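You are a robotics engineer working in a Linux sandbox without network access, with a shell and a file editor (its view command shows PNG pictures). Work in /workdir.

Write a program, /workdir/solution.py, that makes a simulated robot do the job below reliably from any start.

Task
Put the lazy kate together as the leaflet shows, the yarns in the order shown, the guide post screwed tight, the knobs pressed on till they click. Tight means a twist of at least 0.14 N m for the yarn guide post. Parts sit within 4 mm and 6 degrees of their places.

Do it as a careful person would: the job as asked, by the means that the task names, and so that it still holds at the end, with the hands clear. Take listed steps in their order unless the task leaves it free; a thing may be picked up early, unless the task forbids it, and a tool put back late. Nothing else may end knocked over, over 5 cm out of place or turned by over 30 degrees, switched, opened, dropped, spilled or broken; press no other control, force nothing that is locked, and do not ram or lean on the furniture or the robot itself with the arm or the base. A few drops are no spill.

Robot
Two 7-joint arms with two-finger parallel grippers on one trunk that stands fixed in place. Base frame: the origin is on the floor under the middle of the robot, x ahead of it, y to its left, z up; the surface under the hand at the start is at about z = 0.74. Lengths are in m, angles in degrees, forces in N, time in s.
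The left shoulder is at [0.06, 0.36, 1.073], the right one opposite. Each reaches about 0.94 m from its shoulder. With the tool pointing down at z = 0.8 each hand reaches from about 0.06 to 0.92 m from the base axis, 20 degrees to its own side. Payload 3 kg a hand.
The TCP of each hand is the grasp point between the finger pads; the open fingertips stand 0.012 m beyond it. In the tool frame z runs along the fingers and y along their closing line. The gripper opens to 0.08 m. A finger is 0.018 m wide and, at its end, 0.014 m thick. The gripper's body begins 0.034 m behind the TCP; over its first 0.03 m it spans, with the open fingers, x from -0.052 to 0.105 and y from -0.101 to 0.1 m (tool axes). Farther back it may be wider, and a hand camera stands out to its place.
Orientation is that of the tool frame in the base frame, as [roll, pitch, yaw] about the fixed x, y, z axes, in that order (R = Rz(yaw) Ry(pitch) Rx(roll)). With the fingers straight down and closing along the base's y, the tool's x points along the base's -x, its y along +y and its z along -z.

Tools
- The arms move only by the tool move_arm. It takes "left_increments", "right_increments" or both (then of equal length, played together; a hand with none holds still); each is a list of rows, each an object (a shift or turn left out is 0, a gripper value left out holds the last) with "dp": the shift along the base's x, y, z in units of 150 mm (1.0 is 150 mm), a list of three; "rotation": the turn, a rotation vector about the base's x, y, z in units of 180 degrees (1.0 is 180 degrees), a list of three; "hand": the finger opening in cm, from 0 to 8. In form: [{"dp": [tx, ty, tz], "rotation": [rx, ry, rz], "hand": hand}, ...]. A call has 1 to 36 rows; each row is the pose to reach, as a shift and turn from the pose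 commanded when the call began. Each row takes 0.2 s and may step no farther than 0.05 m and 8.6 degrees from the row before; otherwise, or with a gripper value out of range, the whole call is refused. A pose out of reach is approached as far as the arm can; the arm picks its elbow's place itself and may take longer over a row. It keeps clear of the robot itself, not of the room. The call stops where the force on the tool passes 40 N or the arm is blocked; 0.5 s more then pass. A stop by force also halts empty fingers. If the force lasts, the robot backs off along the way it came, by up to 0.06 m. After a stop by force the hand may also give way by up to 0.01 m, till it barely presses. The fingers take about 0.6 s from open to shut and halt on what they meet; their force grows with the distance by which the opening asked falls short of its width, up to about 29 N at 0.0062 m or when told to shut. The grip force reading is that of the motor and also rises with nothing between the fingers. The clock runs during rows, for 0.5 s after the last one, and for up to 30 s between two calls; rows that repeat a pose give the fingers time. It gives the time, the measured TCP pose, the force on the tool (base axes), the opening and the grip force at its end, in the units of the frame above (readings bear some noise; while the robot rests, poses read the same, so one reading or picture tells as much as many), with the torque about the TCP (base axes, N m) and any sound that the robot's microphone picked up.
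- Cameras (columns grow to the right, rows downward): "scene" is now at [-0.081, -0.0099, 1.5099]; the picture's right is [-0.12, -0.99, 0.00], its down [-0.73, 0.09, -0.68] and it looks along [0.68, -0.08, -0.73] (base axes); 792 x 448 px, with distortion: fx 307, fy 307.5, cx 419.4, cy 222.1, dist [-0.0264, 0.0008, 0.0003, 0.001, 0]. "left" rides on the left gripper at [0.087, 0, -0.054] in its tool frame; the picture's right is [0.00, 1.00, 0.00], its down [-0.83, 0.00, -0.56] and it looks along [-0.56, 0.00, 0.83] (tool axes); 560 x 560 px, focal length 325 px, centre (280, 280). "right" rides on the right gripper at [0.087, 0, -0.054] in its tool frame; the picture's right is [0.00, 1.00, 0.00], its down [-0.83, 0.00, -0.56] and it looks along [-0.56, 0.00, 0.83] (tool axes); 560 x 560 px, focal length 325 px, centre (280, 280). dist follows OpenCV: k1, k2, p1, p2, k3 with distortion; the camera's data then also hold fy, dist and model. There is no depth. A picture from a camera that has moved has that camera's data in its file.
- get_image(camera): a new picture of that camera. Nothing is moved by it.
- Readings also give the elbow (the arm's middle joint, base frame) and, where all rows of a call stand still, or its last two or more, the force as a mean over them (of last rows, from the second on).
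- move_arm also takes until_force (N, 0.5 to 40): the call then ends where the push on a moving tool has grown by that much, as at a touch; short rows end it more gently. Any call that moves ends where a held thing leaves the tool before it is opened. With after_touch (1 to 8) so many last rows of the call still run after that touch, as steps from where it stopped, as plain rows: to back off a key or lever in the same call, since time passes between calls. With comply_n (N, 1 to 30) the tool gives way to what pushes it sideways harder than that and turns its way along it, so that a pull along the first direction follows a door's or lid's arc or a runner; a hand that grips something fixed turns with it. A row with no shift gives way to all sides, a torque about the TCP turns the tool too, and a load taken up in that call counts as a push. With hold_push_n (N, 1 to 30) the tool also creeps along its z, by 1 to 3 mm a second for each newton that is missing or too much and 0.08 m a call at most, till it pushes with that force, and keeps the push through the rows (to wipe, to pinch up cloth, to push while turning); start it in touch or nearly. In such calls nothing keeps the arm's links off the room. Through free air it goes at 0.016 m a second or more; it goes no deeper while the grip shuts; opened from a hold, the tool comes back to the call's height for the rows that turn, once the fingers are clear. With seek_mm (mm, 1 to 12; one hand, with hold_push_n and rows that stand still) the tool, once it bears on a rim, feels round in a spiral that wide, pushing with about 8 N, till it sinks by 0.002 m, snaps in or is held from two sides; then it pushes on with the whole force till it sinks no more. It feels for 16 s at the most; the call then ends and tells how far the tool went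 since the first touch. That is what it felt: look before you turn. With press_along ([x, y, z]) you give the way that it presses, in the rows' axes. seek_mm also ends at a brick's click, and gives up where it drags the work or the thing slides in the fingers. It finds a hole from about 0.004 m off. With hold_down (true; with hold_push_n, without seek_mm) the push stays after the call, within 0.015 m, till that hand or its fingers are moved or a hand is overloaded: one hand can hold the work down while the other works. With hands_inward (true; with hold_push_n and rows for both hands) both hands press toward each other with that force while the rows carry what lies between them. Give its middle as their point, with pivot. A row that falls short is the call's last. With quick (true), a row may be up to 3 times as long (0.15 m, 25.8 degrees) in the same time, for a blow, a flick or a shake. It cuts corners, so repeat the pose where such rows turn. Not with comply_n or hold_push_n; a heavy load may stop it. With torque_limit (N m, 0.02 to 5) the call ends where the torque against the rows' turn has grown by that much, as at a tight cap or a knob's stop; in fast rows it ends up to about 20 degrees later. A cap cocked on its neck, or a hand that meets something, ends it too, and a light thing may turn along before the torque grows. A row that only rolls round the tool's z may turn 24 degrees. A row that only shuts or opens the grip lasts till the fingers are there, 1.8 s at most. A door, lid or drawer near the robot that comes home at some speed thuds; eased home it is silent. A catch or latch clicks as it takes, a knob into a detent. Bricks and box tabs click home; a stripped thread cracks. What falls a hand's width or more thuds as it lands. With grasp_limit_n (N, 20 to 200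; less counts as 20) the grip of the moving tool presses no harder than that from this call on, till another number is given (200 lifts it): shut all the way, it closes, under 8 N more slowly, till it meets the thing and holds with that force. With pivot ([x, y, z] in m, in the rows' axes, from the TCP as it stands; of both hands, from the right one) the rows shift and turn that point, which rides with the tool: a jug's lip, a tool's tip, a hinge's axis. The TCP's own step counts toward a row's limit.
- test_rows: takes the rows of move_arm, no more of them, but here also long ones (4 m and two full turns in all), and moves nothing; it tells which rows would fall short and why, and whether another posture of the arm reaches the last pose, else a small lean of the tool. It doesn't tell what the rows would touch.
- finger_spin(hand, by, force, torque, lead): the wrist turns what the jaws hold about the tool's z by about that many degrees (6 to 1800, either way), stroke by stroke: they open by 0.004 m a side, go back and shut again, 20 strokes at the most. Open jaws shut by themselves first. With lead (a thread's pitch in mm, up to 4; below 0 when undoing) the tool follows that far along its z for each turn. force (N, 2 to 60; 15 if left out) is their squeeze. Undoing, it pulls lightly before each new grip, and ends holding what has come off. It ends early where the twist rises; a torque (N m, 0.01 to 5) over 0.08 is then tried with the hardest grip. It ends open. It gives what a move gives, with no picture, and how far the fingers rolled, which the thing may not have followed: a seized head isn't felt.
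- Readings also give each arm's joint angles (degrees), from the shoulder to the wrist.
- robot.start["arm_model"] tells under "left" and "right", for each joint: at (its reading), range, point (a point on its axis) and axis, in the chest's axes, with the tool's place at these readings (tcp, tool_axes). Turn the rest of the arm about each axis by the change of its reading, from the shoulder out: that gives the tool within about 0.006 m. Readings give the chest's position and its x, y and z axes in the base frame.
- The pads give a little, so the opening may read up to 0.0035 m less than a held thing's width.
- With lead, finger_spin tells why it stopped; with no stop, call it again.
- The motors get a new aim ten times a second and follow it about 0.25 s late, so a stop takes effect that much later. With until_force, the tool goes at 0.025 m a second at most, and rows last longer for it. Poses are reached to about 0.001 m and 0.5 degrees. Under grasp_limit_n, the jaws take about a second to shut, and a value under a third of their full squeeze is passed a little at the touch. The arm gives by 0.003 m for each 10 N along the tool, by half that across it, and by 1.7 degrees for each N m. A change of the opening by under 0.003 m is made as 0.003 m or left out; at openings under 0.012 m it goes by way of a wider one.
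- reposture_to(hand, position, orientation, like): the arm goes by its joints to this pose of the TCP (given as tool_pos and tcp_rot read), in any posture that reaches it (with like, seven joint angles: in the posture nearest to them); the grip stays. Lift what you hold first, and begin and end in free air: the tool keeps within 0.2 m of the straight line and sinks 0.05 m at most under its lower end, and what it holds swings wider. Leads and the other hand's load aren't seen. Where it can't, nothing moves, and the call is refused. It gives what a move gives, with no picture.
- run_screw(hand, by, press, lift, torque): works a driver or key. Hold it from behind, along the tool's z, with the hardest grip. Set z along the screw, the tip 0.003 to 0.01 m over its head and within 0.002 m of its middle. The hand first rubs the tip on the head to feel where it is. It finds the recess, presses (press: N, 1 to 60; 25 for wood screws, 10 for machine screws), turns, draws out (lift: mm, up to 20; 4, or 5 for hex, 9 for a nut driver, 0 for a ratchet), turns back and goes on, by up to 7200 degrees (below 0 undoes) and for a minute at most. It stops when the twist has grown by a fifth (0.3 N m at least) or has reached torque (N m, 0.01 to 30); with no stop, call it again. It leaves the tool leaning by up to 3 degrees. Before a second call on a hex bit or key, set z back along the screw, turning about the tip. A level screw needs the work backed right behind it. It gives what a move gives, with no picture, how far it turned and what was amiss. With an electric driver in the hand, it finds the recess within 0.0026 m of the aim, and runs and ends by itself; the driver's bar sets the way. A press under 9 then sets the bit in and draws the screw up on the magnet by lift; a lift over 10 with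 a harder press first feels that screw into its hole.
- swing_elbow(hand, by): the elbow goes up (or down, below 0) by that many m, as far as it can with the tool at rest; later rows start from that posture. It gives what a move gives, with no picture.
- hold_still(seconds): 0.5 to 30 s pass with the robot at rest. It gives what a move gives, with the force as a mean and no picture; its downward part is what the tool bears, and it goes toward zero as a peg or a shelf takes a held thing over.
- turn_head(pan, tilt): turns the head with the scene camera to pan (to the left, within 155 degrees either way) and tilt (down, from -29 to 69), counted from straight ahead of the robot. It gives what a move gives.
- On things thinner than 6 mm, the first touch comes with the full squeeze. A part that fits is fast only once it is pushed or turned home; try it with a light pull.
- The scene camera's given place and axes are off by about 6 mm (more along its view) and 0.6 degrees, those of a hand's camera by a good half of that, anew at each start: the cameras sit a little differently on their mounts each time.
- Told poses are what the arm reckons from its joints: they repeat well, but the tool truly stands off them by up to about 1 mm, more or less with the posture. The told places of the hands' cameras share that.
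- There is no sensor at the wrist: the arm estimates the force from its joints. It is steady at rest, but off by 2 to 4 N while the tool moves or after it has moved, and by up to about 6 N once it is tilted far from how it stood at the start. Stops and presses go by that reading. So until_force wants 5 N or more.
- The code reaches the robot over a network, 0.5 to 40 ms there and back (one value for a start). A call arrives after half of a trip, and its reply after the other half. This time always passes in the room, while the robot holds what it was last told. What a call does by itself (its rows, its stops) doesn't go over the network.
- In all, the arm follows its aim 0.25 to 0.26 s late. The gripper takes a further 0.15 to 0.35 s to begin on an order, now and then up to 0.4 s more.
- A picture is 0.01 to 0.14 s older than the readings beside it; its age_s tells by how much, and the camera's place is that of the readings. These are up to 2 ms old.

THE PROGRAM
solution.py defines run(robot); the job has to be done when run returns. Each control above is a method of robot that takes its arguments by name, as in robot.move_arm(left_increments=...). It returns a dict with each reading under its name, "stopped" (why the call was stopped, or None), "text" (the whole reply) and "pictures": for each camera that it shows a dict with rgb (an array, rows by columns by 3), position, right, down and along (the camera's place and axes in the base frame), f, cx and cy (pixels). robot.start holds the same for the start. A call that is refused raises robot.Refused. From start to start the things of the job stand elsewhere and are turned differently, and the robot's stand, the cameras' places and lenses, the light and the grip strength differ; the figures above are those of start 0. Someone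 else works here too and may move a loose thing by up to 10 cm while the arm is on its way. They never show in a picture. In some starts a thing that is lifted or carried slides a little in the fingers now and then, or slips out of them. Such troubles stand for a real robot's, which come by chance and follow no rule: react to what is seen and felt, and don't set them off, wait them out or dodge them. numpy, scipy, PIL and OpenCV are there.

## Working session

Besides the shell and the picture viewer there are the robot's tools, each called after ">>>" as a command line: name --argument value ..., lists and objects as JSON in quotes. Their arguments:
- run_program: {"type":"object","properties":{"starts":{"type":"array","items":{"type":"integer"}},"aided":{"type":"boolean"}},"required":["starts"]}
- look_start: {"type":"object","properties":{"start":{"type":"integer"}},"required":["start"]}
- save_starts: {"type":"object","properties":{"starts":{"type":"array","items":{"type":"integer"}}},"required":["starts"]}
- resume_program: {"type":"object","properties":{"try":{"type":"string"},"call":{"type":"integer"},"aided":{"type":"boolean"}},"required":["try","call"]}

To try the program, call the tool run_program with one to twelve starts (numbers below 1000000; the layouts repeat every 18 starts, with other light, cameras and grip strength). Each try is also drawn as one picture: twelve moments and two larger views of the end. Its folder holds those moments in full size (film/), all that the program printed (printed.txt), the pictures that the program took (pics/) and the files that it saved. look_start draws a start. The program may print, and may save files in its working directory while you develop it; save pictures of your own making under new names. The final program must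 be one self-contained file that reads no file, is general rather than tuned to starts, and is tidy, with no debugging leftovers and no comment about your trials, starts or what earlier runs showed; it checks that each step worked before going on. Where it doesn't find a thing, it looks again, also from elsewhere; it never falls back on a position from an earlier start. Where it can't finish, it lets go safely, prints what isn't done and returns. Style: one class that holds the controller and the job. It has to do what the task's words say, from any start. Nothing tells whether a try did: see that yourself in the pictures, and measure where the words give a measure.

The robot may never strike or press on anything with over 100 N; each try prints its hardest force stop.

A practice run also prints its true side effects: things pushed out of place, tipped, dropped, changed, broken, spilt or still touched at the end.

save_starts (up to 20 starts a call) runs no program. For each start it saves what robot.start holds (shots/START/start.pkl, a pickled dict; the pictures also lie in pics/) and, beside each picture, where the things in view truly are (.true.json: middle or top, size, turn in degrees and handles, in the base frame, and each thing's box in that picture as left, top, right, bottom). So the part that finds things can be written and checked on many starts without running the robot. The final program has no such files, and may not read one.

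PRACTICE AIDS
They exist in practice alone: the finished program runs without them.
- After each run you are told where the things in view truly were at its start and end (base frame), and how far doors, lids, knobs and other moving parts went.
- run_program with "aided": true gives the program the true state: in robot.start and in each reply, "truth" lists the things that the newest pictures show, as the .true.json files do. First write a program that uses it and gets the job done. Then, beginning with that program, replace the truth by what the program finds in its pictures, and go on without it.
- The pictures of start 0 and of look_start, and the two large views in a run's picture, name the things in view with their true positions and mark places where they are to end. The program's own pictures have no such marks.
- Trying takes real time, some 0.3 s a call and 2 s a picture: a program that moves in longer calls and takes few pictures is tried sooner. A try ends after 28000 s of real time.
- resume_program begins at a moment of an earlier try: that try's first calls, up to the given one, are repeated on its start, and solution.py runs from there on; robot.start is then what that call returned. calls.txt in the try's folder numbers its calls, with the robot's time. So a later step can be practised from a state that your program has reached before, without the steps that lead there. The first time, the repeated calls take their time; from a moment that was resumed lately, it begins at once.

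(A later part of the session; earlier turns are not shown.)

View /workdir/runs/002_start6/pics/000_right.png

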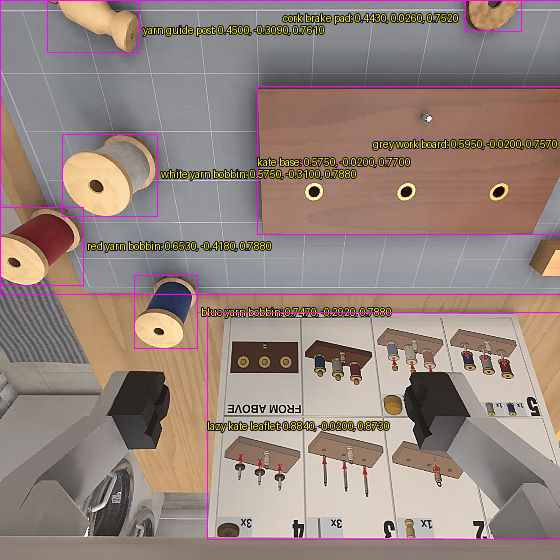

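```bash
cd /workdir; cat > dev/base.py <<'E'
import numpy as np, cv2, pickle
from scipy.spatial.transform import Rotation as Rot
DOWN=np.diag([-1.,1.,-1.])
def RZ(a): return Rot.from_euler('z',a,degrees=True).as_matrix()
def RY(a): return Rot.from_euler('y',a,degrees=True).as_matrix()
def RX(a): return Rot.from_euler('x',a,degrees=True).as_matrix()
class X:
    def __init__(s,robot):
        s.r=robot; s.last=robot.start; s.n=0; s.truth={}
        s.upd(robot.start)
    def upd(s,r):
        if 'left_tool_pos' in r: s.last=r
        if r.get('truth'):
            s.truth=r['truth']
        return r
    def pose(s,h):
        return np.array(s.last[h+'_tool_pos']),Rot.from_euler('xyz',s.last[h+'_tcp_rot'],degrees=True).as_matrix()
    def go(s,h,p=None,R=None,hand=None,step=0.04,astep=8,hold=0,**kw):
        p0,R0=s.pose(h)
        p=p0 if p is None else np.array(p,float); R=R0 if R is None else R
        rv=Rot.from_matrix(R@R0.T).as_rotvec(degrees=True)
        n=int(max(1,np.ceil(np.linalg.norm(p-p0)/step),np.ceil(np.linalg.norm(rv)/astep)))
        n=min(n,36-hold)
        rows=[]
        for k in list(range(1,n+1))+[n]*hold:
            row={'dp':list((p-p0)*k/n/0.15),'rotation':list(rv*k/n/180)}
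            if hand is not None: row['hand']=hand
            rows.append(row)
        r=s.upd(s.r.move_arm(**{h+'_increments':rows},**kw))
        s.rep(h,r,p)
        return r
    def rep(s,h,r,p=None):
        print(h,'t',r.get('clock'),'pos',r[h+'_tool_pos'],'aim',None if p is None else np.round(p,4),'rot',r[h+'_tcp_rot'],'F',r[h+'_ft_force'],'T',r[h+'_ft_torque'],'gap',r[h+'_finger_gap'],r[h+'_gripper_force'],'stop',r['stopped'],{k:v for k,v in r.items() if 'sound' in k})
    def pic(s,c,name=None):
        r=s.r.get_image(camera=c); s.upd(r)
        p=r['pictures'][c]
        name=name or f'p{s.n}'; s.n+=1
        pickle.dump({'pic':p,'truth':r.get('truth'),'last':{k:v for k,v in s.last.items() if k!='pictures'}},open(name+'.pkl','wb'))
        return p
    def find(s,name):
        t=s.truth
        if isinstance(t,dict): t=t.get('things',t)
        return [x for x in t if name in x['name']]
E
cat > dev/e1.py <<'E'
def run(robot):
    x=X(robot)
    print(robot.start['truth'])
    print(dir(robot))
    b=np.array(x.find('kate base')[0]['centre'])
    post=np.array(x.find('guide post')[0]['centre'])
    r=x.go('right',[b[0]+0.08,b[1]-0.1,1.0],RY(-25)@DOWN)
    print(r['text'], r.keys(), r['pictures'].keys())
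    x.pic('right')
    x.go('right',[b[0]+0.17,b[1]-0.1,0.93],RY(-25)@DOWN); x.pic('right')
    x.go('right',[b[0]+0.17,b[1]+0.0,0.93],RY(-25)@DOWN); x.pic('right')
    x.go('right',[b[0]+0.17,b[1]+0.1,0.93],RY(-25)@DOWN); x.pic('right')
    x.go('right',[b[0]+0.20,b[1]+0.1,1.0],RY(-25)@DOWN); x.pic('right')
    x.go('right',[b[0]+0.20,b[1]-0.1,1.0],RY(-25)@DOWN); x.pic('right')
    x.go('right',[b[0]-0.03,b[1],0.83],DOWN); x.pic('right')
    x.go('right',[b[0]-0.03,b[1],0.95],DOWN)
    x.go('right',[post[0],post[1],0.95],DOWN)
    x.go('right',[post[0],post[1],0.83],DOWN); x.pic('right')
    x.go('right',[post[0],post[1],0.83],RZ(-60)@DOWN); x.pic('right')
    x.go('right',[post[0],post[1],0.83],RZ(60)@DOWN); x.pic('right')
    x.go('left',[b[0]+0.06,b[1]+0.27,0.92],DOWN); x.pic('left')
    x.go('left',[b[0]-0.177,b[1]+0.155,0.92],DOWN)
    x.go('left',[b[0]-0.177,b[1]+0.155,0.80],DOWN); x.pic('left')
    x.go('left',[b[0]+0.001,b[1]+0.201,0.82],DOWN); x.pic('left')
    x.go('left',[b[0]-0.011,b[1]+0.384,0.80],DOWN); x.pic('left')
E
cat dev/base.py dev/e1.py > solution.py
```

```text
(no output)
```

>>> run_program --starts '[6]' --aided true

```text
start 6: the program ran to its end; ended at 28 s after 31 calls; force stops 0; side effects: none; picture: runs/003_start6/film.png
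truly, at the start (base frame, m): steel spindle middle [0.685, 0.195, 0.814], turned -90.0 degrees; cork brake pad middle [0.621, 0.391, 0.75], turned 78.0 degrees; red yarn bobbin middle [0.653, -0.418, 0.788], turned 2.0 degrees; steel spindle middle [0.685, 0.25, 0.814], turned -90.0 degrees; cork brake pad middle [0.443, 0.026, 0.752], turned 84.0 degrees; white yarn bobbin middle [0.575, -0.31, 0.788], turned 63.0 degrees; steel spindle middle [0.685, 0.305, 0.814], turned -90.0 degrees; cork brake pad middle [0.576, 0.181, 0.752], turned -93.0 degrees; blue yarn bobbin middle [0.747, -0.292, 0.788], turned -31.0 degrees; end knob middle [0.398, 0.135, 0.751], turned 60.0 degrees; end knob middle [0.564, 0.364, 0.759], turned -38.0 degrees; end knob middle [0.723, 0.339, 0.759], turned 168.0 degrees; yarn guide post middle [0.45, -0.309, 0.761], turned -27.0 degrees; kate base middle [0.575, -0.02, 0.77], turned -90.0 degrees; grey work board middle [0.595, -0.02, 0.757], turned -90.0 degrees; lazy kate leaflet middle [0.884, -0.02, 0.873], turned -90.0 degrees
truly, at the end (base frame, m): steel spindle middle [0.685, 0.195, 0.814], turned -90.0 degrees; cork brake pad middle [0.621, 0.391, 0.75], turned 78.0 degrees; steel spindle middle [0.685, 0.25, 0.814], turned -90.0 degrees; cork brake pad middle [0.443, 0.026, 0.752], turned 84.0 degrees; white yarn bobbin middle [0.575, -0.31, 0.788], turned 63.0 degrees; steel spindle middle [0.685, 0.305, 0.814], turned -90.0 degrees; cork brake pad middle [0.576, 0.181, 0.752], turned -93.0 degrees; blue yarn bobbin middle [0.747, -0.292, 0.788], turned -31.0 degrees; end knob middle [0.398, 0.135, 0.751], turned 60.0 degrees; end knob middle [0.564, 0.364, 0.759], turned -38.0 degrees; end knob middle [0.723, 0.339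, 0.759], turned 168.0 degrees; yarn guide post middle [0.45, -0.309, 0.761], turned -27.0 degrees; kate base middle [0.575, -0.02, 0.77], turned -90.0 degrees; grey work board middle [0.595, -0.02, 0.757], turned -90.0 degrees
-0.12   0.93 ] rot [179.9, 25.0, 179.9] F [-1.7, 1.3, 0.2] T [-0.25, -0.19, -0.06] gap 0.08 0.1 stop None {}
right t 3.6 pos [0.7448, -0.0201, 0.9287] aim [ 0.745 -0.02   0.93 ] rot [-179.6, 25.0, -179.7] F [-0.8, 0.6, 0.9] T [-0.12, -0.12, -0.11] gap 0.08 0.0 stop None {}
right t 4.7 pos [0.7447, 0.0806, 0.9303] aim [0.745 0.08  0.93 ] rot [179.8, 24.8, -179.9] F [0.2, -0.1, -0.1] T [0.0, 0.07, -0.11] gap 0.08 0.1 stop None {}
right t 5.6 pos [0.7752, 0.0803, 0.9998] aim [0.775 0.08  1.   ] rot [179.8, 25.2, 179.8] F [-1.9, 1.1, 0.5] T [-0.16, -0.08, 0.02] gap 0.08 0.1 stop None {}
right t 7.3 pos [0.7745, -0.1196, 1.0009] aim [ 0.775 -0.12   1.   ] rot [179.8, 25.2, 179.9] F [0.0, 0.0, -1.4] T [0.03, -0.07, -0.05] gap 0.08 0.0 stop None {}
right t 9.4 pos [0.5456, -0.021, 0.83] aim [ 0.545 -0.02   0.83 ] rot [-179.6, 0.1, 180.0] F [-0.6, 0.4, 0.0] T [0.09, 0.09, -0.06] gap 0.08 0.0 stop None {}
right t 10.7 pos [0.5447, -0.0197, 0.9496] aim [ 0.545 -0.02   0.95 ] rot [179.8, -0.4, -179.9] F [0.3, 1.5, -1.7] T [-0.13, 0.16, -0.3] gap 0.08 0.2 stop None {}
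right t 12.8 pos [0.4502, -0.3095, 0.95] aim [ 0.45  -0.309  0.95 ] rot [179.9, -0.2, -179.8] F [-1.3, 0.0, 0.7] T [-0.04, 0.02, 0.11] gap 0.08 0.1 stop None {}
right t 14.1 pos [0.4495, -0.308, 0.8299] aim [ 0.45  -0.309  0.83 ] rot [-179.8, 0.1, 179.7] F [-1.7, 1.7, 1.4] T [-0.14, -0.17, 0.04] gap 0.08 0.1 stop None {}
right t 16.3 pos [0.45, -0.3093, 0.83] aim [ 0.45  -0.309  0.83 ] rot [-179.7, 0.3, 119.9] F [-1.5, 0.6, 1.0] T [-0.03, 0.01, 0.04] gap 0.08 0.0 stop None {}
right t 20.0 pos [0.4509, -0.309, 0.8301] aim [ 0.45  -0.309  0.83 ] rot [179.9, -0.2, -119.7] F [-0.4, -0.6, -1.9] T [0.18, 0.12, -0.16] gap 0.08 0.0 stop None {}
left t 21.5 pos [0.6352, 0.2503, 0.9199] aim [0.635 0.25  0.92 ] rot [179.9, -0.3, -180.0] F [-1.4, -2.8, 3.7] T [0.31, -0.12, 0.18] gap 0.08 0.1 stop None {}
left t 23.4 pos [0.3973, 0.1353, 0.9206] aim [0.398 0.135 0.92 ] rot [179.9, 0.4, -179.9] F [2.5, -0.3, 2.0] T [0.13, 0.32, 0.16] gap 0.08 0.0 stop None {}
left t 24.7 pos [0.3984, 0.1341, 0.7999] aim [0.398 0.135 0.8  ] rot [-179.8, -0.2, 180.0] F [1.1, -1.4, 1.7] T [0.51, 0.12, -0.06] gap 0.08 0.2 stop None {}
left t 26.2 pos [0.5757, 0.1815, 0.8198] aim [0.576 0.181 0.82 ] rot [179.8, -0.1, 179.9] F [0.3, -2.2, 1.7] T [0.23, 0.03, 0.0] gap 0.08 0.0 stop None {}
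left t 27.8 pos [0.5645, 0.364, 0.7996] aim [0.564 0.364 0.8  ] rot [-179.7, 0.1, 179.8] F [2.2, -1.9, 2.7] T [0.39, 0.11, 0.0] gap 0.08 0.0 stop None {}
```

```bash
cd /workdir; ls runs/003_start6 runs/003_start6/*/ | head -90; head -c 5000 runs/003_start6/printed.txt | tail -c 3000; cat runs/003_start6/calls.txt | head -5 | cut -c1-300
```

```text
runs/003_start6:
calls.txt
film
film.png
p0.pkl
p1.pkl
p10.pkl
p11.pkl
p12.pkl
p13.pkl
p2.pkl
p3.pkl
p4.pkl
p5.pkl
p6.pkl
p7.pkl
p8.pkl
p9.pkl
pics
printed.txt
solution.py

runs/003_start6/film/:
00_0s.png
01_6s.png
02_6s.png
03_11s.png
04_11s.png
05_16s.png
06_16s.png
07_22s.png
08_22s.png
09_28s.png
10_28s.png
11_28s.png

runs/003_start6/pics/:
000_left.json
000_left.png
000_right.json
000_right.png
000_scene.json
000_scene.png
002_right.json
002_right.png
004_right.json
004_right.png
006_right.json
006_right.png
008_right.json
008_right.png
011_right.json
011_right.png
013_right.json
013_right.png
015_right.json
015_right.png
020_right.json
020_right.png
023_right.json
023_right.png
025_right.json
025_right.png
028_left.json
028_left.png
031_left.json
031_left.png
033_left.json
033_left.png
036_left.json
036_left.png
 [0.748, 0.792]}, {'name': 'grey work board', 'centre': [0.595, -0.02, 0.757], 'size': [0.8, 0.31, 0.034], 'yaw': -90.0, 'tilt': 0, 'foot_top_z': [0.74, 0.774]}, {'name': 'lazy kate leaflet', 'centre': [0.884, -0.02, 0.873], 'size': [0.42, 0.193, 0.265], 'yaw': -90.0, 'tilt': 0, 'foot_top_z': [0.74, 1.005]}]
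['Refused', '__class__', '__copy__', '__deepcopy__', '__delattr__', '__dict__', '__dir__', '__doc__', '__eq__', '__firstlineno__', '__format__', '__ge__', '__getattr__', '__getattribute__', '__getstate__', '__gt__', '__hash__', '__init__', '__init_subclass__', '__le__', '__lt__', '__module__', '__ne__', '__new__', '__reduce__', '__reduce_ex__', '__repr__', '__setattr__', '__sizeof__', '__static_attributes__', '__str__', '__subclasshook__', '__weakref__', '_answer', '_n', 'start']
right t 1.3 pos [0.6551, -0.1195, 1.0004] aim [ 0.655 -0.12   1.   ] rot [179.9, 25.0, 179.8] F [-3.7, 0.1, -0.7] T [0.02, -0.39, 0.03] gap 0.08 0.1 stop None {}
clock: 1.3
left_tool_pos: [0.4812, 0.3073, 1.0188]
left_tcp_rot: [180.0, -0.1, -180.0]
left_ft_force: [-1.2, -1.7, 0.9]
left_ft_torque: [0.14, -0.19, -0.08]
left_finger_gap: 0.08
left_gripper_force: 0.1
left_joint angles: [3.2, -17.4, 3.8, 145.6, 1.4, 51.8, 6.0]
left_elbow: [0.0439, 0.355, 1.3991]
right_tool_pos: [0.6551, -0.1195, 1.0004]
right_tcp_rot: [179.9, 25.0, 179.8]
right_ft_force: [-3.7, 0.1, -0.7]
right_ft_torque: [0.02, -0.39, 0.03]
right_finger_gap: 0.08
right_gripper_force: 0.1
right_joint angles: [21.2, 12.3, 1.1, 121.1, -22.8, 24.9, 41.3]
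right_elbow: [0.197, -0.3051, 1.3639]
right joints allow a turn about the tool's z of: [80.0, -260.0]
chest position: [-0.0002, 0.0, 1.0733]
chest axes: [[1.0, 0.0, 0.0001], [0.0, 1.0, 0.0001], [-0.0001, -0.0001, 1.0]]
head pan, tilt: [-2.2, 48.2] dict_keys(['stopped', 'text', 'clock', 'left_tool_pos', 'left_tcp_rot', 'left_ft_force', 'left_ft_torque', 'left_finger_gap', 'left_gripper_force', 'left_joint angles', 'left_elbow', 'right_tool_pos', 'right_tcp_rot', 'right_ft_force', 'right_ft_torque', 'right_finger_gap', 'right_gripper_force', 'right_joint angles', 'right_elbow', "right joints allow a turn about the tool's z of", 'chest position', 'chest axes', 'head pan, tilt', 'truth', 'pictures']) dict_keys([])
right t 2.5 pos [0.7456, -0.1206, 0.9304] aim [ 0.745 -0.12   0.93 ] rot [179.9, 25.0, 179.9] F [-1.7, 1.3, 0.2] T [-0.25, -0.19, -0.06] gap 0.08 0.1 stop None {}
right t 3.6 pos [0.7448, -0.0201, 0.9287] aim [ 0.745 -0.02   0.93 ] rot [-179.6, 25.0, -179.7] F [-0.8, 0.6, 0.9] T [-0.12, -0.12, -0.11] gap 0.08 0.0 stop None {}
right t 4.7 pos [0.7447, 0.0806, 0.9303] aim [0.745 0.08  0.93 ] rot [179.8, 24.8, -179.9] F [0.2, -0.1, -0.1] T [0.0, 0.07, -0.11] gap 0.08 0.1 stop None {}
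right t 5.6 pos [0.7752, 0.0803, 0.9998] aim [0.775 0.08  1.   ] rot [179.8, 25.2, 179.8] F [-1.9, 1.1, 0.5] T [-0.16, -0.08, 0.02] gap 0.08 0.1 stop None {}
right t 7.3 pos [0.7745, -0.1196, 1.0009] aim [ 0.775 -0.12   1.   ] rot [179.8, 25.2, 179.9] F [0.0, 0.0, -1.4] T [0.01 1.3 s move_arm
2 1.3 s get_image
3 2.5 s move_arm
4 2.5 s get_image
5 3.6 s move_arm
```

```bash
cd /workdir; cat > dev/mo.py <<'E'
import sys,pickle,numpy as np,cv2
from PIL import Image
# usage: mo.py out cols scale rot files...
out,cols,scale,rot=sys.argv[1],int(sys.argv[2]),float(sys.argv[3]),int(sys.argv[4])
ims=[]
for f in sys.argv[5:]:
    if f.endswith('.pkl'):
        d=pickle.load(open(f,'rb')); a=d['pic']['rgb'] if 'pic' in d else d['rgb']
    else: a=np.array(Image.open(f).convert('RGB'))
    if rot: a=a[::-1,::-1]
    a=cv2.resize(np.ascontiguousarray(a),None,fx=scale,fy=scale,interpolation=cv2.INTER_CUBIC if scale>1 else cv2.INTER_AREA)
    cv2.putText(a,f.split('/')[-1][:-4],(4,14),cv2.FONT_HERSHEY_SIMPLEX,0.45,(255,255,0),1)
    ims.append(a)
h=max(a.shape[0] for a in ims); w=max(a.shape[1] for a in ims)
rows=(len(ims)+cols-1)//cols
M=np.zeros((rows*h,cols*w,3),np.uint8)
for i,a in enumerate(ims): M[(i//cols)*h:(i//cols)*h+a.shape[0],(i%cols)*w:(i%cols)*w+a.shape[1]]=a
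Image.fromarray(M).save(out)
E
R=runs/003_start6; python3 dev/mo.py dev/o.png 3 1 1 $R/p{3,2,1,4,5,0}.pkl;  python3 dev/mo.py dev/o2.png 3 1 0 $R/p{6,7,8,10,11,13}.pkl
```

```text
(no output)
```

View /workdir/dev/o.png

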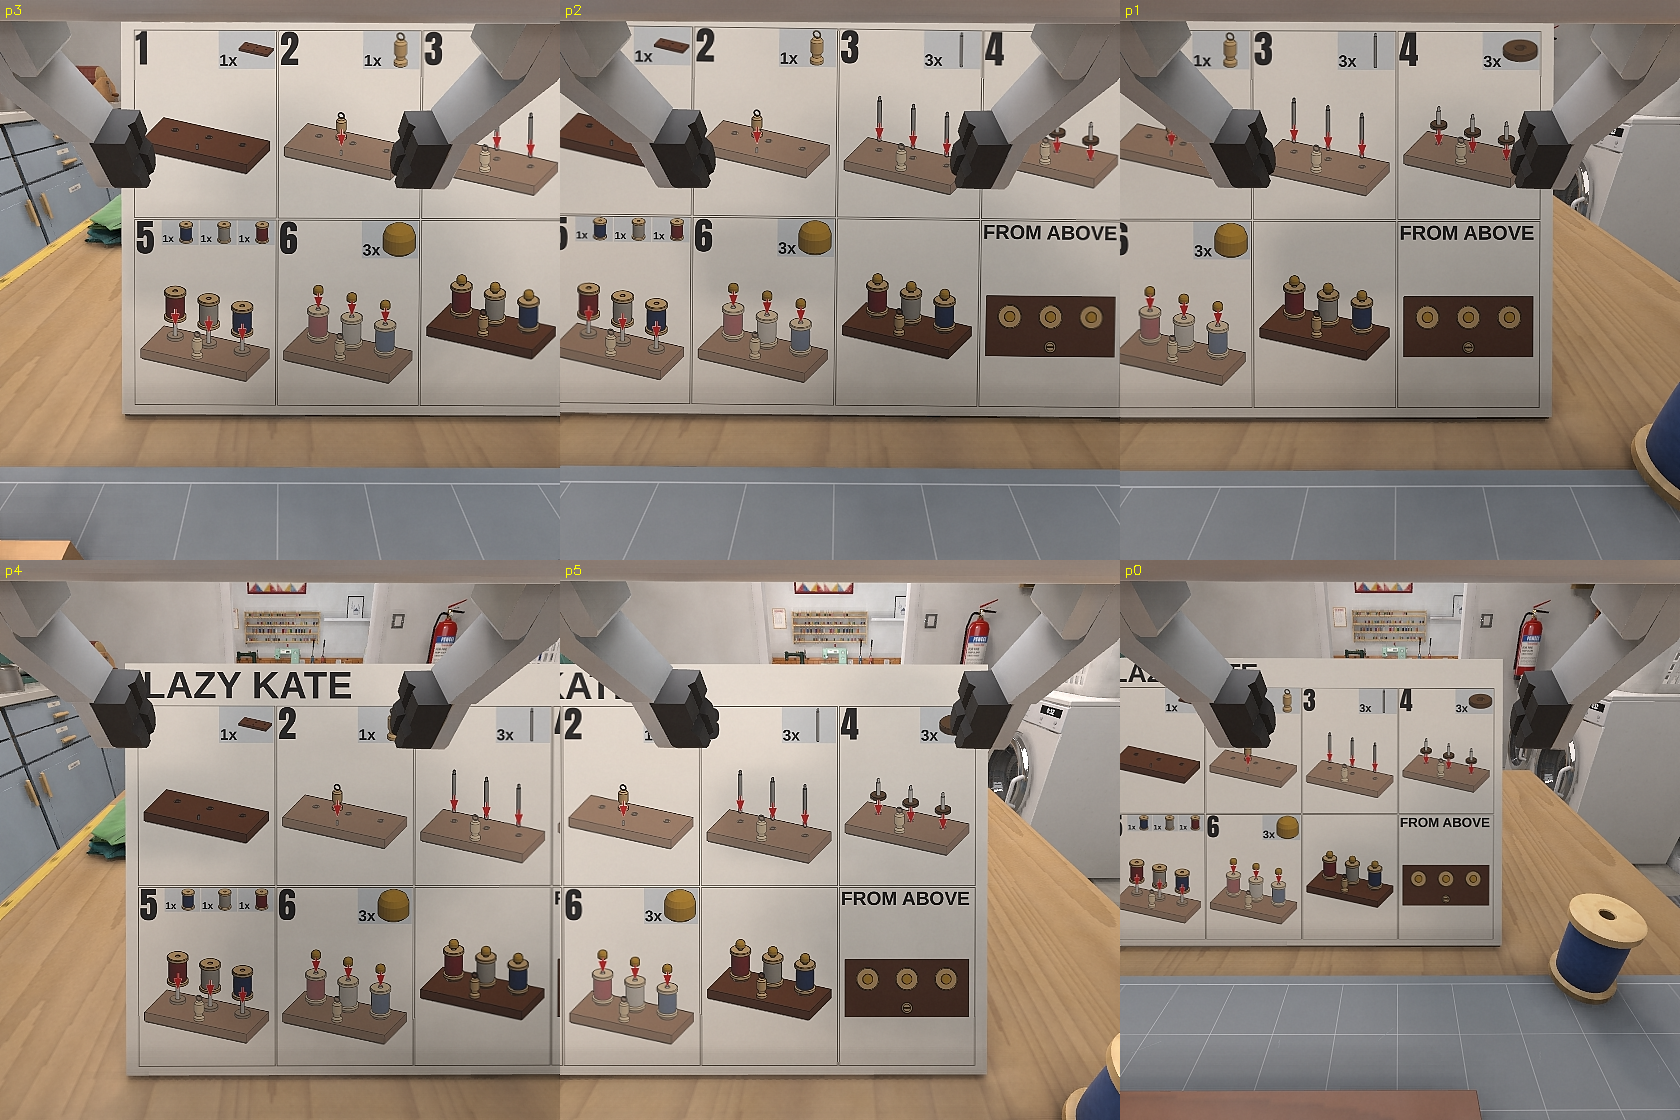

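View /workdir/dev/o2.png

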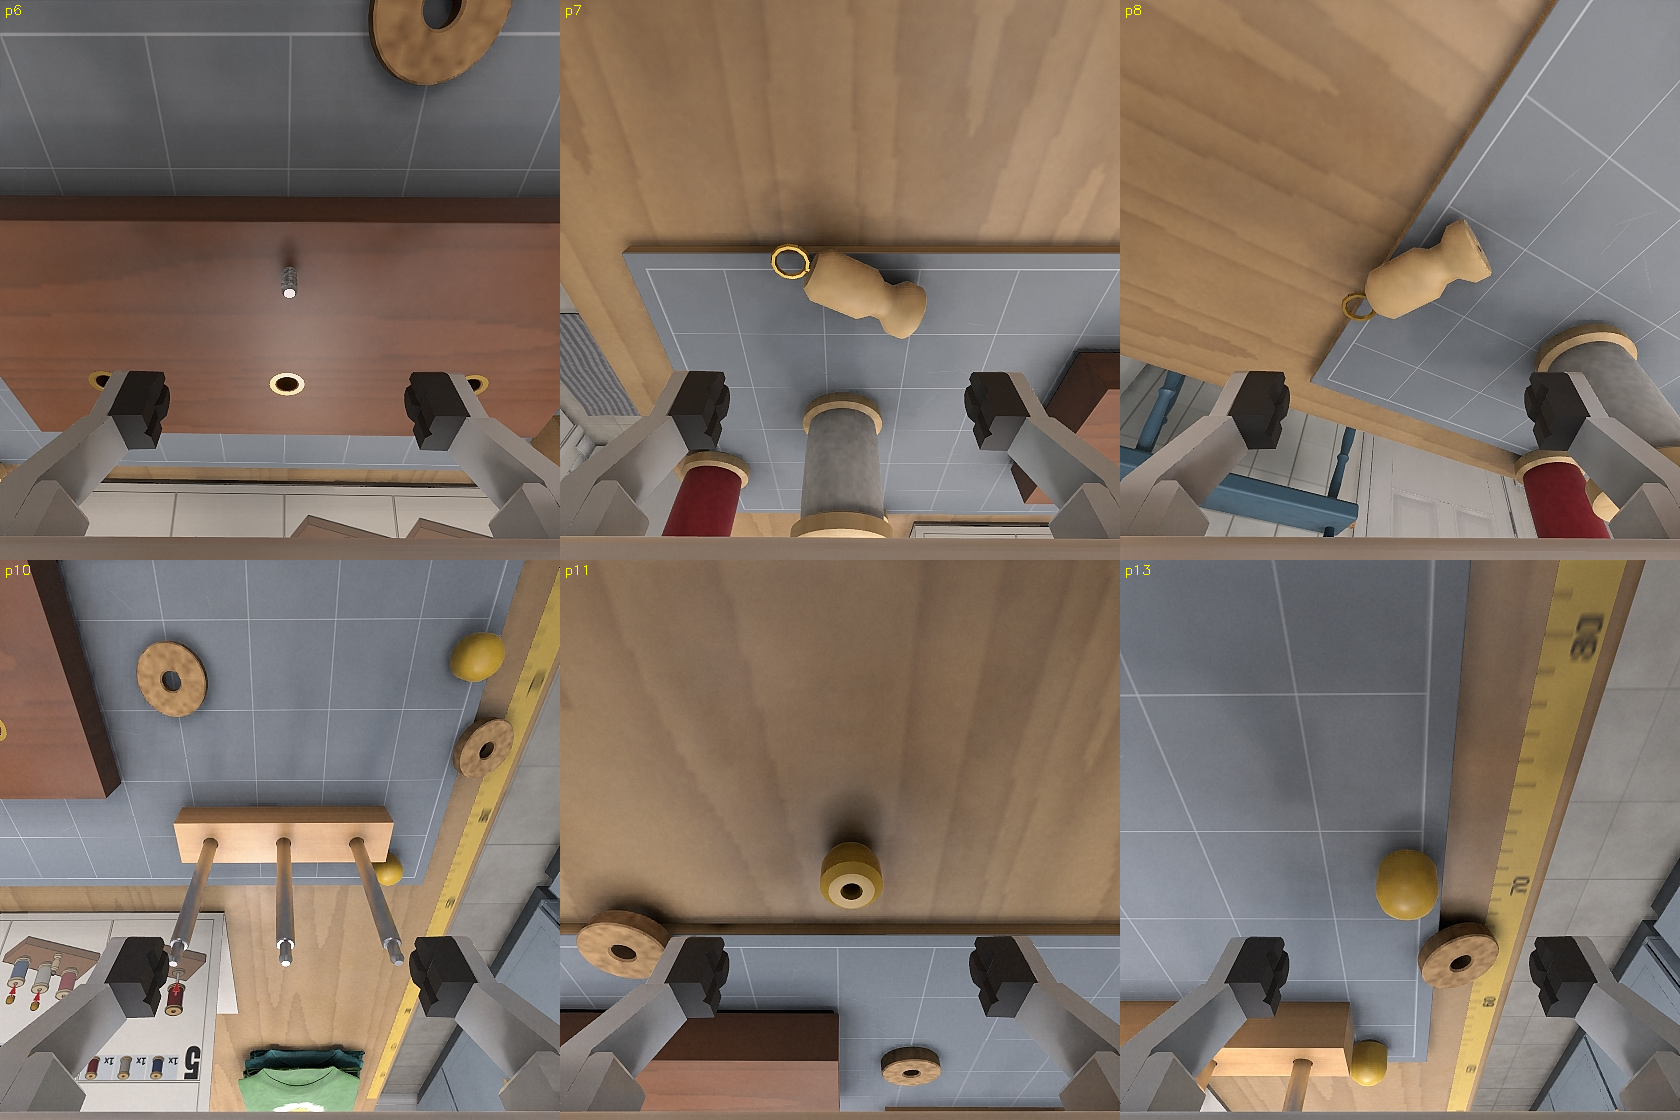

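```bash
cd /workdir; cat > dev/e2.py <<'E'
def run(robot):
    x=X(robot); x.rep=lambda *a:None
    b=np.array(x.find('kate base')[0]['centre'])
    c=np.array([b[0]+0.02,b[1],0.78])
    for h,sg in (('right',-1),('left',1)):
        x.go(h,[b[0]-0.05,b[1]+sg*0.1,1.0],DOWN)
        for k,(yaw,tilt,d,off) in enumerate([(0,0,0.24,0),(0,0,0.15,0),(0,25,0.2,0),(-45,0,0.2,0),(-90,0,0.22,0),(-90,25,0.22,0),(45,0,0.2,0),(90,0,0.22,0),(90,25,0.22,0),(0,0,0.3,0.05)]):
            R=RZ(yaw)@RY(tilt)@DOWN
            al=R@np.array([-0.56,0,0.83])
            p=c-al*d-R@np.array([0.087,0,-0.054])+[0,off,0]
            x.go(h,p,R,hold=2); x.pic(h,f'cal_{h}_{k}')
            print(h,k,np.round(p,3),x.last[h+'_tool_pos'],x.last[h+'_tcp_rot'],x.last[h+'_joint angles'])
        x.go(h,[0.45,sg*0.35,1.0],DOWN)
    # left camera looks at the right gripper
    x.go('right',[0.55,-0.12,0.98],DOWN)
    R=RZ(-90)@RY(-56)@DOWN
    x.go('left',[0.55,0.10,1.10],R,hold=2); x.pic('left','g0'); print(x.last['text'])
    x.go('right',[0.55,-0.12,0.98],RZ(90)@DOWN,hold=2); x.pic('left','g1')
    x.go('right',[0.55,-0.12,0.98],RZ(90)@DOWN,hand=2.5,hold=4); x.pic('left','g2');x.pic('right','g3')
    x.go('right',[0.55,-0.12,0.98],DOWN,hand=0,hold=4); x.pic('left','g4');x.pic('right','g5'); x.pic('scene','g6')
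    rows=[{'dp':[2.0,2.0,-1],'rotation':[0,0,0]},{'dp':[0,0,0],'rotation':[0,0,0.9]}]
    r=robot.test_rows(right_increments=rows); print(r)
E
cat dev/base.py dev/e2.py > solution.py; python3 - <<'E'
import pickle
for i in range(18):
    s=pickle.load(open(f'shots/{i}/start.pkl','rb'))
    print(i,[(c[0],p['f'],p['cx'],p['cy'],p.get('dist') is not None and round(p['dist'][0],3),p['rgb'].shape[:2]) for c,p in s['pictures'].items()], s['pictures']['scene']['position'])
E
```

```text
0 [('s', 307.0, 419.4, 222.1, np.float64(-0.026), (448, 792)), ('r', 324.8, 280.0, 280.0, False, (560, 560)), ('l', 324.8, 280.0, 280.0, False, (560, 560))] [-0.081  -0.0099  1.5099]
1 [('s', 316.9, 419.4, 222.1, np.float64(-0.026), (448, 792)), ('r', 324.8, 280.0, 280.0, False, (560, 560)), ('l', 324.8, 280.0, 280.0, False, (560, 560))] [-0.0807  0.0067  1.5097]
2 [('s', 325.9, 419.4, 222.1, np.float64(-0.026), (448, 792)), ('r', 324.8, 280.0, 280.0, False, (560, 560)), ('l', 324.8, 280.0, 280.0, False, (560, 560))] [-0.0832  0.0084  1.5063]
3 [('s', 395.3, 419.4, 222.1, np.float64(-0.026), (448, 792)), ('r', 324.8, 280.0, 280.0, False, (560, 560)), ('l', 324.8, 280.0, 280.0, False, (560, 560))] [-0.0806 -0.0133  1.5112]
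4 [('s', 325.2, 419.4, 222.1, np.float64(-0.026), (448, 792)), ('r', 324.8, 280.0, 280.0, False, (560, 560)), ('l', 324.8, 280.0, 280.0, False, (560, 560))] [-0.0814  0.0026  1.5085]
5 [('s', 374.0, 419.4, 222.1, np.float64(-0.026), (448, 792)), ('r', 324.8, 280.0, 280.0, False, (560, 560)), ('l', 324.8, 280.0, 280.0, False, (560, 560))] [-0.0814 -0.0133  1.51  ]
6 [('s', 396.1, 419.4, 222.1, np.float64(-0.026), (448, 792)), ('r', 324.8, 280.0, 280.0, False, (560, 560)), ('l', 324.8, 280.0, 280.0, False, (560, 560))] [-0.0816 -0.0031  1.5082]
7 [('s', 310.1, 419.4, 222.1, np.float64(-0.026), (448, 792)), ('r', 324.8, 280.0, 280.0, False, (560, 560)), ('l', 324.8, 280.0, 280.0, False, (560, 560))] [-0.0804 -0.0132  1.5117]
8 [('s', 346.4, 419.4, 222.1, np.float64(-0.026), (448, 792)), ('r', 324.8, 280.0, 280.0, False, (560, 560)), ('l', 324.8, 280.0, 280.0, False, (560, 560))] [-0.081   0.0033  1.509 ]
9 [('s', 408.4, 419.4, 222.1, np.float64(-0.026), (448, 792)), ('r', 324.8, 280.0, 280.0, False, (560, 560)), ('l', 324.8, 280.0, 280.0, False, (560, 560))] [-0.0821  0.0041  1.5075]
10 [('s', 357.1, 419.4, 222.1, np.float64(-0.026), (448, 792)), ('r', 324.8, 280.0, 280.0, False, (560, 560)), ('l', 324.8, 280.0, 280.0, False, (560, 560))] [-0.0814 -0.0077  1.5089]
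11 [('s', 359.3, 419.4, 222.1, np.float64(-0.026), (448, 792)), ('r', 324.8, 280.0, 280.0, False, (560, 560)), ('l', 324.8, 280.0, 280.0, False, (560, 560))] [-0.0822 -0.0098  1.508 ]
12 [('s', 362.2, 419.4, 222.1, np.float64(-0.026), (448, 792)), ('r', 324.8, 280.0, 280.0, False, (560, 560)), ('l', 324.8, 280.0, 280.0, False, (560, 560))] [-0.0801 -0.0134  1.5123]
13 [('s', 330.9, 419.4, 222.1, np.float64(-0.026), (448, 792)), ('r', 324.8, 280.0, 280.0, False, (560, 560)), ('l', 324.8, 280.0, 280.0, False, (560, 560))] [-0.083  -0.0096  1.5067]
14 [('s', 308.6, 419.4, 222.1, np.float64(-0.026), (448, 792)), ('r', 324.8, 280.0, 280.0, False, (560, 560)), ('l', 324.8, 280.0, 280.0, False, (560, 560))] [-8.1500e-02  6.0000e-04  1.5081e+00]
15 [('s', 338.3, 419.4, 222.1, np.float64(-0.026), (448, 792)), ('r', 324.8, 280.0, 280.0, False, (560, 560)), ('l', 324.8, 280.0, 280.0, False, (560, 560))] [-0.0775 -0.0039  1.5149]
16 [('s', 391.2, 419.4, 222.1, np.float64(-0.026), (448, 792)), ('r', 324.8, 280.0, 280.0, False, (560, 560)), ('l', 324.8, 280.0, 280.0, False, (560, 560))] [-0.0821 -0.0017  1.5074]
17 [('s', 405.3, 419.4, 222.1, np.float64(-0.026), (448, 792)), ('r', 324.8, 280.0, 280.0, False, (560, 560)), ('l', 324.8, 280.0, 280.0, False, (560, 560))] [-0.0834 -0.0146  1.5074]
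```

>>> run_program --starts '[6]' --aided true

```text
start 6: the program ran to its end; ended at 67 s after 57 calls; force stops 0; side effects: none; picture: runs/004_start6/film.png
truly, at the start (base frame, m): steel spindle middle [0.685, 0.195, 0.814], turned -90.0 degrees; cork brake pad middle [0.621, 0.391, 0.75], turned 78.0 degrees; red yarn bobbin middle [0.653, -0.418, 0.788], turned 2.0 degrees; steel spindle middle [0.685, 0.25, 0.814], turned -90.0 degrees; cork brake pad middle [0.443, 0.026, 0.752], turned 84.0 degrees; white yarn bobbin middle [0.575, -0.31, 0.788], turned 63.0 degrees; steel spindle middle [0.685, 0.305, 0.814], turned -90.0 degrees; cork brake pad middle [0.576, 0.181, 0.752], turned -93.0 degrees; blue yarn bobbin middle [0.747, -0.292, 0.788], turned -31.0 degrees; end knob middle [0.398, 0.135, 0.751], turned 60.0 degrees; end knob middle [0.564, 0.364, 0.759], turned -38.0 degrees; end knob middle [0.723, 0.339, 0.759], turned 168.0 degrees; yarn guide post middle [0.45, -0.309, 0.761], turned -27.0 degrees; kate base middle [0.575, -0.02, 0.77], turned -90.0 degrees; grey work board middle [0.595, -0.02, 0.757], turned -90.0 degrees; lazy kate leaflet middle [0.884, -0.02, 0.873], turned -90.0 degrees
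truly, at the end (base frame, m): steel spindle middle [0.685, 0.195, 0.814], turned -90.0 degrees; cork brake pad middle [0.621, 0.391, 0.75], turned 78.0 degrees; red yarn bobbin middle [0.653, -0.418, 0.788], turned 2.0 degrees; steel spindle middle [0.685, 0.25, 0.814], turned -90.0 degrees; cork brake pad middle [0.443, 0.026, 0.752], turned 84.0 degrees; white yarn bobbin middle [0.575, -0.31, 0.788], turned 63.0 degrees; steel spindle middle [0.685, 0.305, 0.814], turned -90.0 degrees; cork brake pad middle [0.576, 0.181, 0.752], turned -93.0 degrees; blue yarn bobbin middle [0.747, -0.292, 0.788], turned -31.0 degrees; end knob middle [0.398, 0.135, 0.751], turned 60.0 degrees; end knob middle [0.564, 0.364, 0.759], turned -38.0 degrees; end knob middle [0.723, 0.339, 0.759], turned 168.0 degrees; yarn guide post middle [0.45, -0.309, 0.761], turned -27.0 degrees; kate base middle [0.575, -0.02, 0.77], turned -90.0 degrees; grey work board middle [0.595, -0.02, 0.757], turned -90.0 degrees; lazy kate leaflet middle [0.884, -0.02, 0.873], turned -90.0 degrees
ght hand would fall short': 'row 1, 2 (row 1: the arm would meet the other arm; short by 0.2 m and 0.0 degrees; another posture of the arm reaches the last pose)', 'truth': [{'name': 'steel spindle', 'centre': [0.685, 0.195, 0.814], 'size': [0.01, 0.01, 0.127], 'yaw': -90.0, 'tilt': 0, 'foot_top_z': [0.751, 0.878]}, {'name': 'cork brake pad', 'centre': [0.621, 0.391, 0.75], 'size': [0.042, 0.04, 0.009], 'yaw': 78.0, 'tilt': 15, 'foot_top_z': [0.739, 0.76]}, {'name': 'red yarn bobbin', 'centre': [0.653, -0.418, 0.788], 'size': [0.056, 0.053, 0.08], 'yaw': 2.0, 'tilt': 0, 'foot_top_z': [0.748, 0.828]}, {'name': 'steel spindle', 'centre': [0.685, 0.25, 0.814], 'size': [0.01, 0.01, 0.127], 'yaw': -90.0, 'tilt':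 0, 'foot_top_z': [0.751, 0.878]}, {'name': 'cork brake pad', 'centre': [0.443, 0.026, 0.752], 'size': [0.042, 0.04, 0.009], 'yaw': 84.0, 'tilt': 0, 'foot_top_z': [0.748, 0.757]}, {'name': 'white yarn bobbin', 'centre': [0.575, -0.31, 0.788], 'size': [0.056, 0.053, 0.08], 'yaw': 63.0, 'tilt': 0, 'foot_top_z': [0.748, 0.828]}, {'name': 'steel spindle', 'centre': [0.685, 0.305, 0.814], 'size': [0.01, 0.01, 0.127], 'yaw': -90.0, 'tilt': 0, 'foot_top_z': [0.751, 0.878]}, {'name': 'cork brake pad', 'centre': [0.576, 0.181, 0.752], 'size': [0.042, 0.04, 0.009], 'yaw': -93.0, 'tilt': 0, 'foot_top_z': [0.748, 0.757]}, {'name': 'blue yarn bobbin', 'centre': [0.747, -0.292, 0.788], 'size': [0.056, 0.053, 0.08], 'yaw': -31.0, 'tilt': 0, 'foot_top_z': [0.748, 0.828]}, {'name': 'end knob', 'centre': [0.398, 0.135, 0.751], 'size': [0.025, 0.025, 0.022], 'yaw': 60.0, 'tilt': 180, 'foot_top_z': [0.74, 0.763]}, {'name': 'end knob', 'centre': [0.564, 0.364, 0.759], 'size': [0.025, 0.025, 0.022], 'yaw': -38.0, 'tilt': 0, 'foot_top_z': [0.748, 0.77]}, {'name': 'end knob', 'centre': [0.723, 0.339, 0.759], 'size': [0.025, 0.025, 0.022], 'yaw': 168.0, 'tilt': 0, 'foot_top_z': [0.748, 0.77]}, {'name': 'yarn guide post', 'centre': [0.45, -0.309, 0.761], 'size': [0.028, 0.027, 0.075], 'yaw': -27.0, 'tilt': 91, 'foot_top_z': [0.747, 0.775]}, {'name': 'kate base', 'centre': [0.575, -0.02, 0.77], 'size': [0.3, 0.14, 0.044], 'yaw': -90.0, 'tilt': 0, 'foot_top_z': [0.748, 0.792]}, {'name': 'grey work board', 'centre': [0.595, -0.02, 0.757], 'size': [0.8, 0.31, 0.034], 'yaw': -90.0, 'tilt': 0, 'foot_top_z': [0.74, 0.774]}, {'name': 'lazy kate leaflet', 'centre': [0.884, -0.02, 0.873], 'size': [0.42, 0.193, 0.265], 'yaw': -90.0, 'tilt': 0, 'foot_top_z': [0.74, 1.005]}], 'pictures': {}}
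```

```bash
cd /workdir; R=runs/004_start6; head -20 $R/printed.txt; tail -1 $R/printed.txt | cut -c1-500; python3 dev/mo.py dev/o.png 3 1 1 $R/g{0,1,2,3,4,5}.pkl
```

```text
right 0 [ 0.548 -0.02   0.925] [0.5477, -0.0193, 0.9253] [-180.0, 0.0, 179.9] [25.7, 18.6, 9.6, 116.8, -4.3, 44.8, 37.9]
right 1 [ 0.598 -0.02   0.85 ] [0.5982, -0.0207, 0.8505] [-180.0, 0.0, 179.9] [25.0, 32.2, 7.6, 107.8, -6.2, 40.4, 36.3]
right 2 [ 0.62  -0.02   0.892] [0.62, -0.0199, 0.8923] [179.9, -25.0, -179.7] [19.3, 44.7, 12.0, 77.3, 3.7, 80.6, 28.0]
right 3 [ 0.577 -0.002  0.892] [0.5767, -0.0016, 0.8923] [180.0, -0.2, 135.1] [33.6, 26.6, 1.2, 109.5, -0.6, 44.0, 80.0]
right 4 [0.595 0.016 0.909] [0.5952, 0.0161, 0.9085] [179.8, 0.1, 89.9] [49.5, 29.9, -16.0, 102.8, 10.3, 48.6, 118.8]
right 5 [ 0.595 -0.042  0.912] [0.5948, -0.0421, 0.9116] [-179.9, -24.9, 90.2] [31.2, 21.4, -3.6, 117.4, 41.5, 36.5, 84.9]
right 6 [ 0.577 -0.038  0.892] [0.5775, -0.0371, 0.8923] [-179.9, -0.3, -135.1] [26.9, 24.0, 5.3, 113.8, -3.5, 42.5, -10.6]
right 7 [ 0.595 -0.056  0.909] [0.5948, -0.0565, 0.9082] [179.9, 0.5, -90.1] [17.3, 23.5, 12.8, 112.7, -6.6, 44.5, -56.1]
right 8 [0.595 0.002 0.912] [0.5945, 0.0013, 0.9124] [-179.9, -25.5, -90.0] [33.9, 36.5, 7.0, 88.3, -24.4, 74.1, -39.3]
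right 9 [0.514 0.03  0.975] [0.5148, 0.0303, 0.9745] [180.0, 0.3, -180.0] [38.2, 14.6, 2.6, 114.2, -1.1, 51.0, 41.4]
left 0 [ 0.548 -0.02   0.925] [0.5475, -0.0198, 0.9255] [-179.7, 0.2, -179.9] [20.5, 22.8, 18.5, 111.7, -9.6, 46.7, 44.3]
left 1 [ 0.598 -0.02   0.85 ] [0.5982, -0.0198, 0.8502] [179.9, 0.2, -180.0] [21.6, 36.3, 15.0, 101.9, -13.1, 43.4, 43.4]
left 2 [ 0.62  -0.02   0.892] [0.6202, -0.0203, 0.8927] [179.9, -25.0, 179.9] [17.8, 50.3, 19.6, 69.4, -1.6, 83.4, 33.8]
left 3 [ 0.577 -0.002  0.892] [0.5764, -0.0022, 0.892] [-179.7, -0.3, 134.9] [12.0, 29.5, 24.7, 108.3, -16.4, 45.9, 0.3]
left 4 [0.595 0.016 0.909] [0.5958, 0.0164, 0.9078] [179.8, 0.0, 90.2] [3.4, 30.3, 32.1, 106.9, -21.1, 48.5, -43.7]
left 5 [ 0.595 -0.042  0.912] [0.5948, -0.0412, 0.9124] [-179.9, -25.0, 89.9] [24.8, 43.9, 23.8, 78.9, -33.9, 81.5, -33.3]
left 6 [ 0.577 -0.038  0.892] [0.5773, -0.0385, 0.8923] [179.9, -0.2, -135.0] [28.9, 30.6, 9.5, 103.4, -6.4, 46.7, 86.5]
left 7 [ 0.595 -0.056  0.909] [0.5947, -0.056, 0.9083] [-179.9, 0.5, -89.9] [56.9, 34.9, -22.1, 96.0, 15.2, 52.4, 119.0]
left 8 [0.595 0.002 0.912] [0.5956, 0.0022, 0.9121] [-179.9, -25.2, -89.9] [40.0, 24.3, -9.5, 113.3, 44.4, 37.1, 87.0]
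left 9 [0.514 0.03  0.975] [0.5138, 0.0297, 0.9744] [179.8, 0.2, 179.9] [43.0, 8.9, -7.0, 122.4, 1.1, 48.7, 35.2]
{'stopped': None, 'text': 'right hand would fall short: row 1, 2 (row 1: the arm would meet the other arm; short by 0.2 m and 0.0 degrees; another posture of the arm reaches the last pose)', 'right hand would fall short': 'row 1, 2 (row 1: the arm would meet the other arm; short by 0.2 m and 0.0 degrees; another posture of the arm reaches the last pose)', 'truth': [{'name': 'steel spindle', 'centre': [0.685, 0.195, 0.814], 'size': [0.01, 0.01, 0.127], 'yaw': -90.0, 'tilt': 0, 'foot_top_z': [0.75
```

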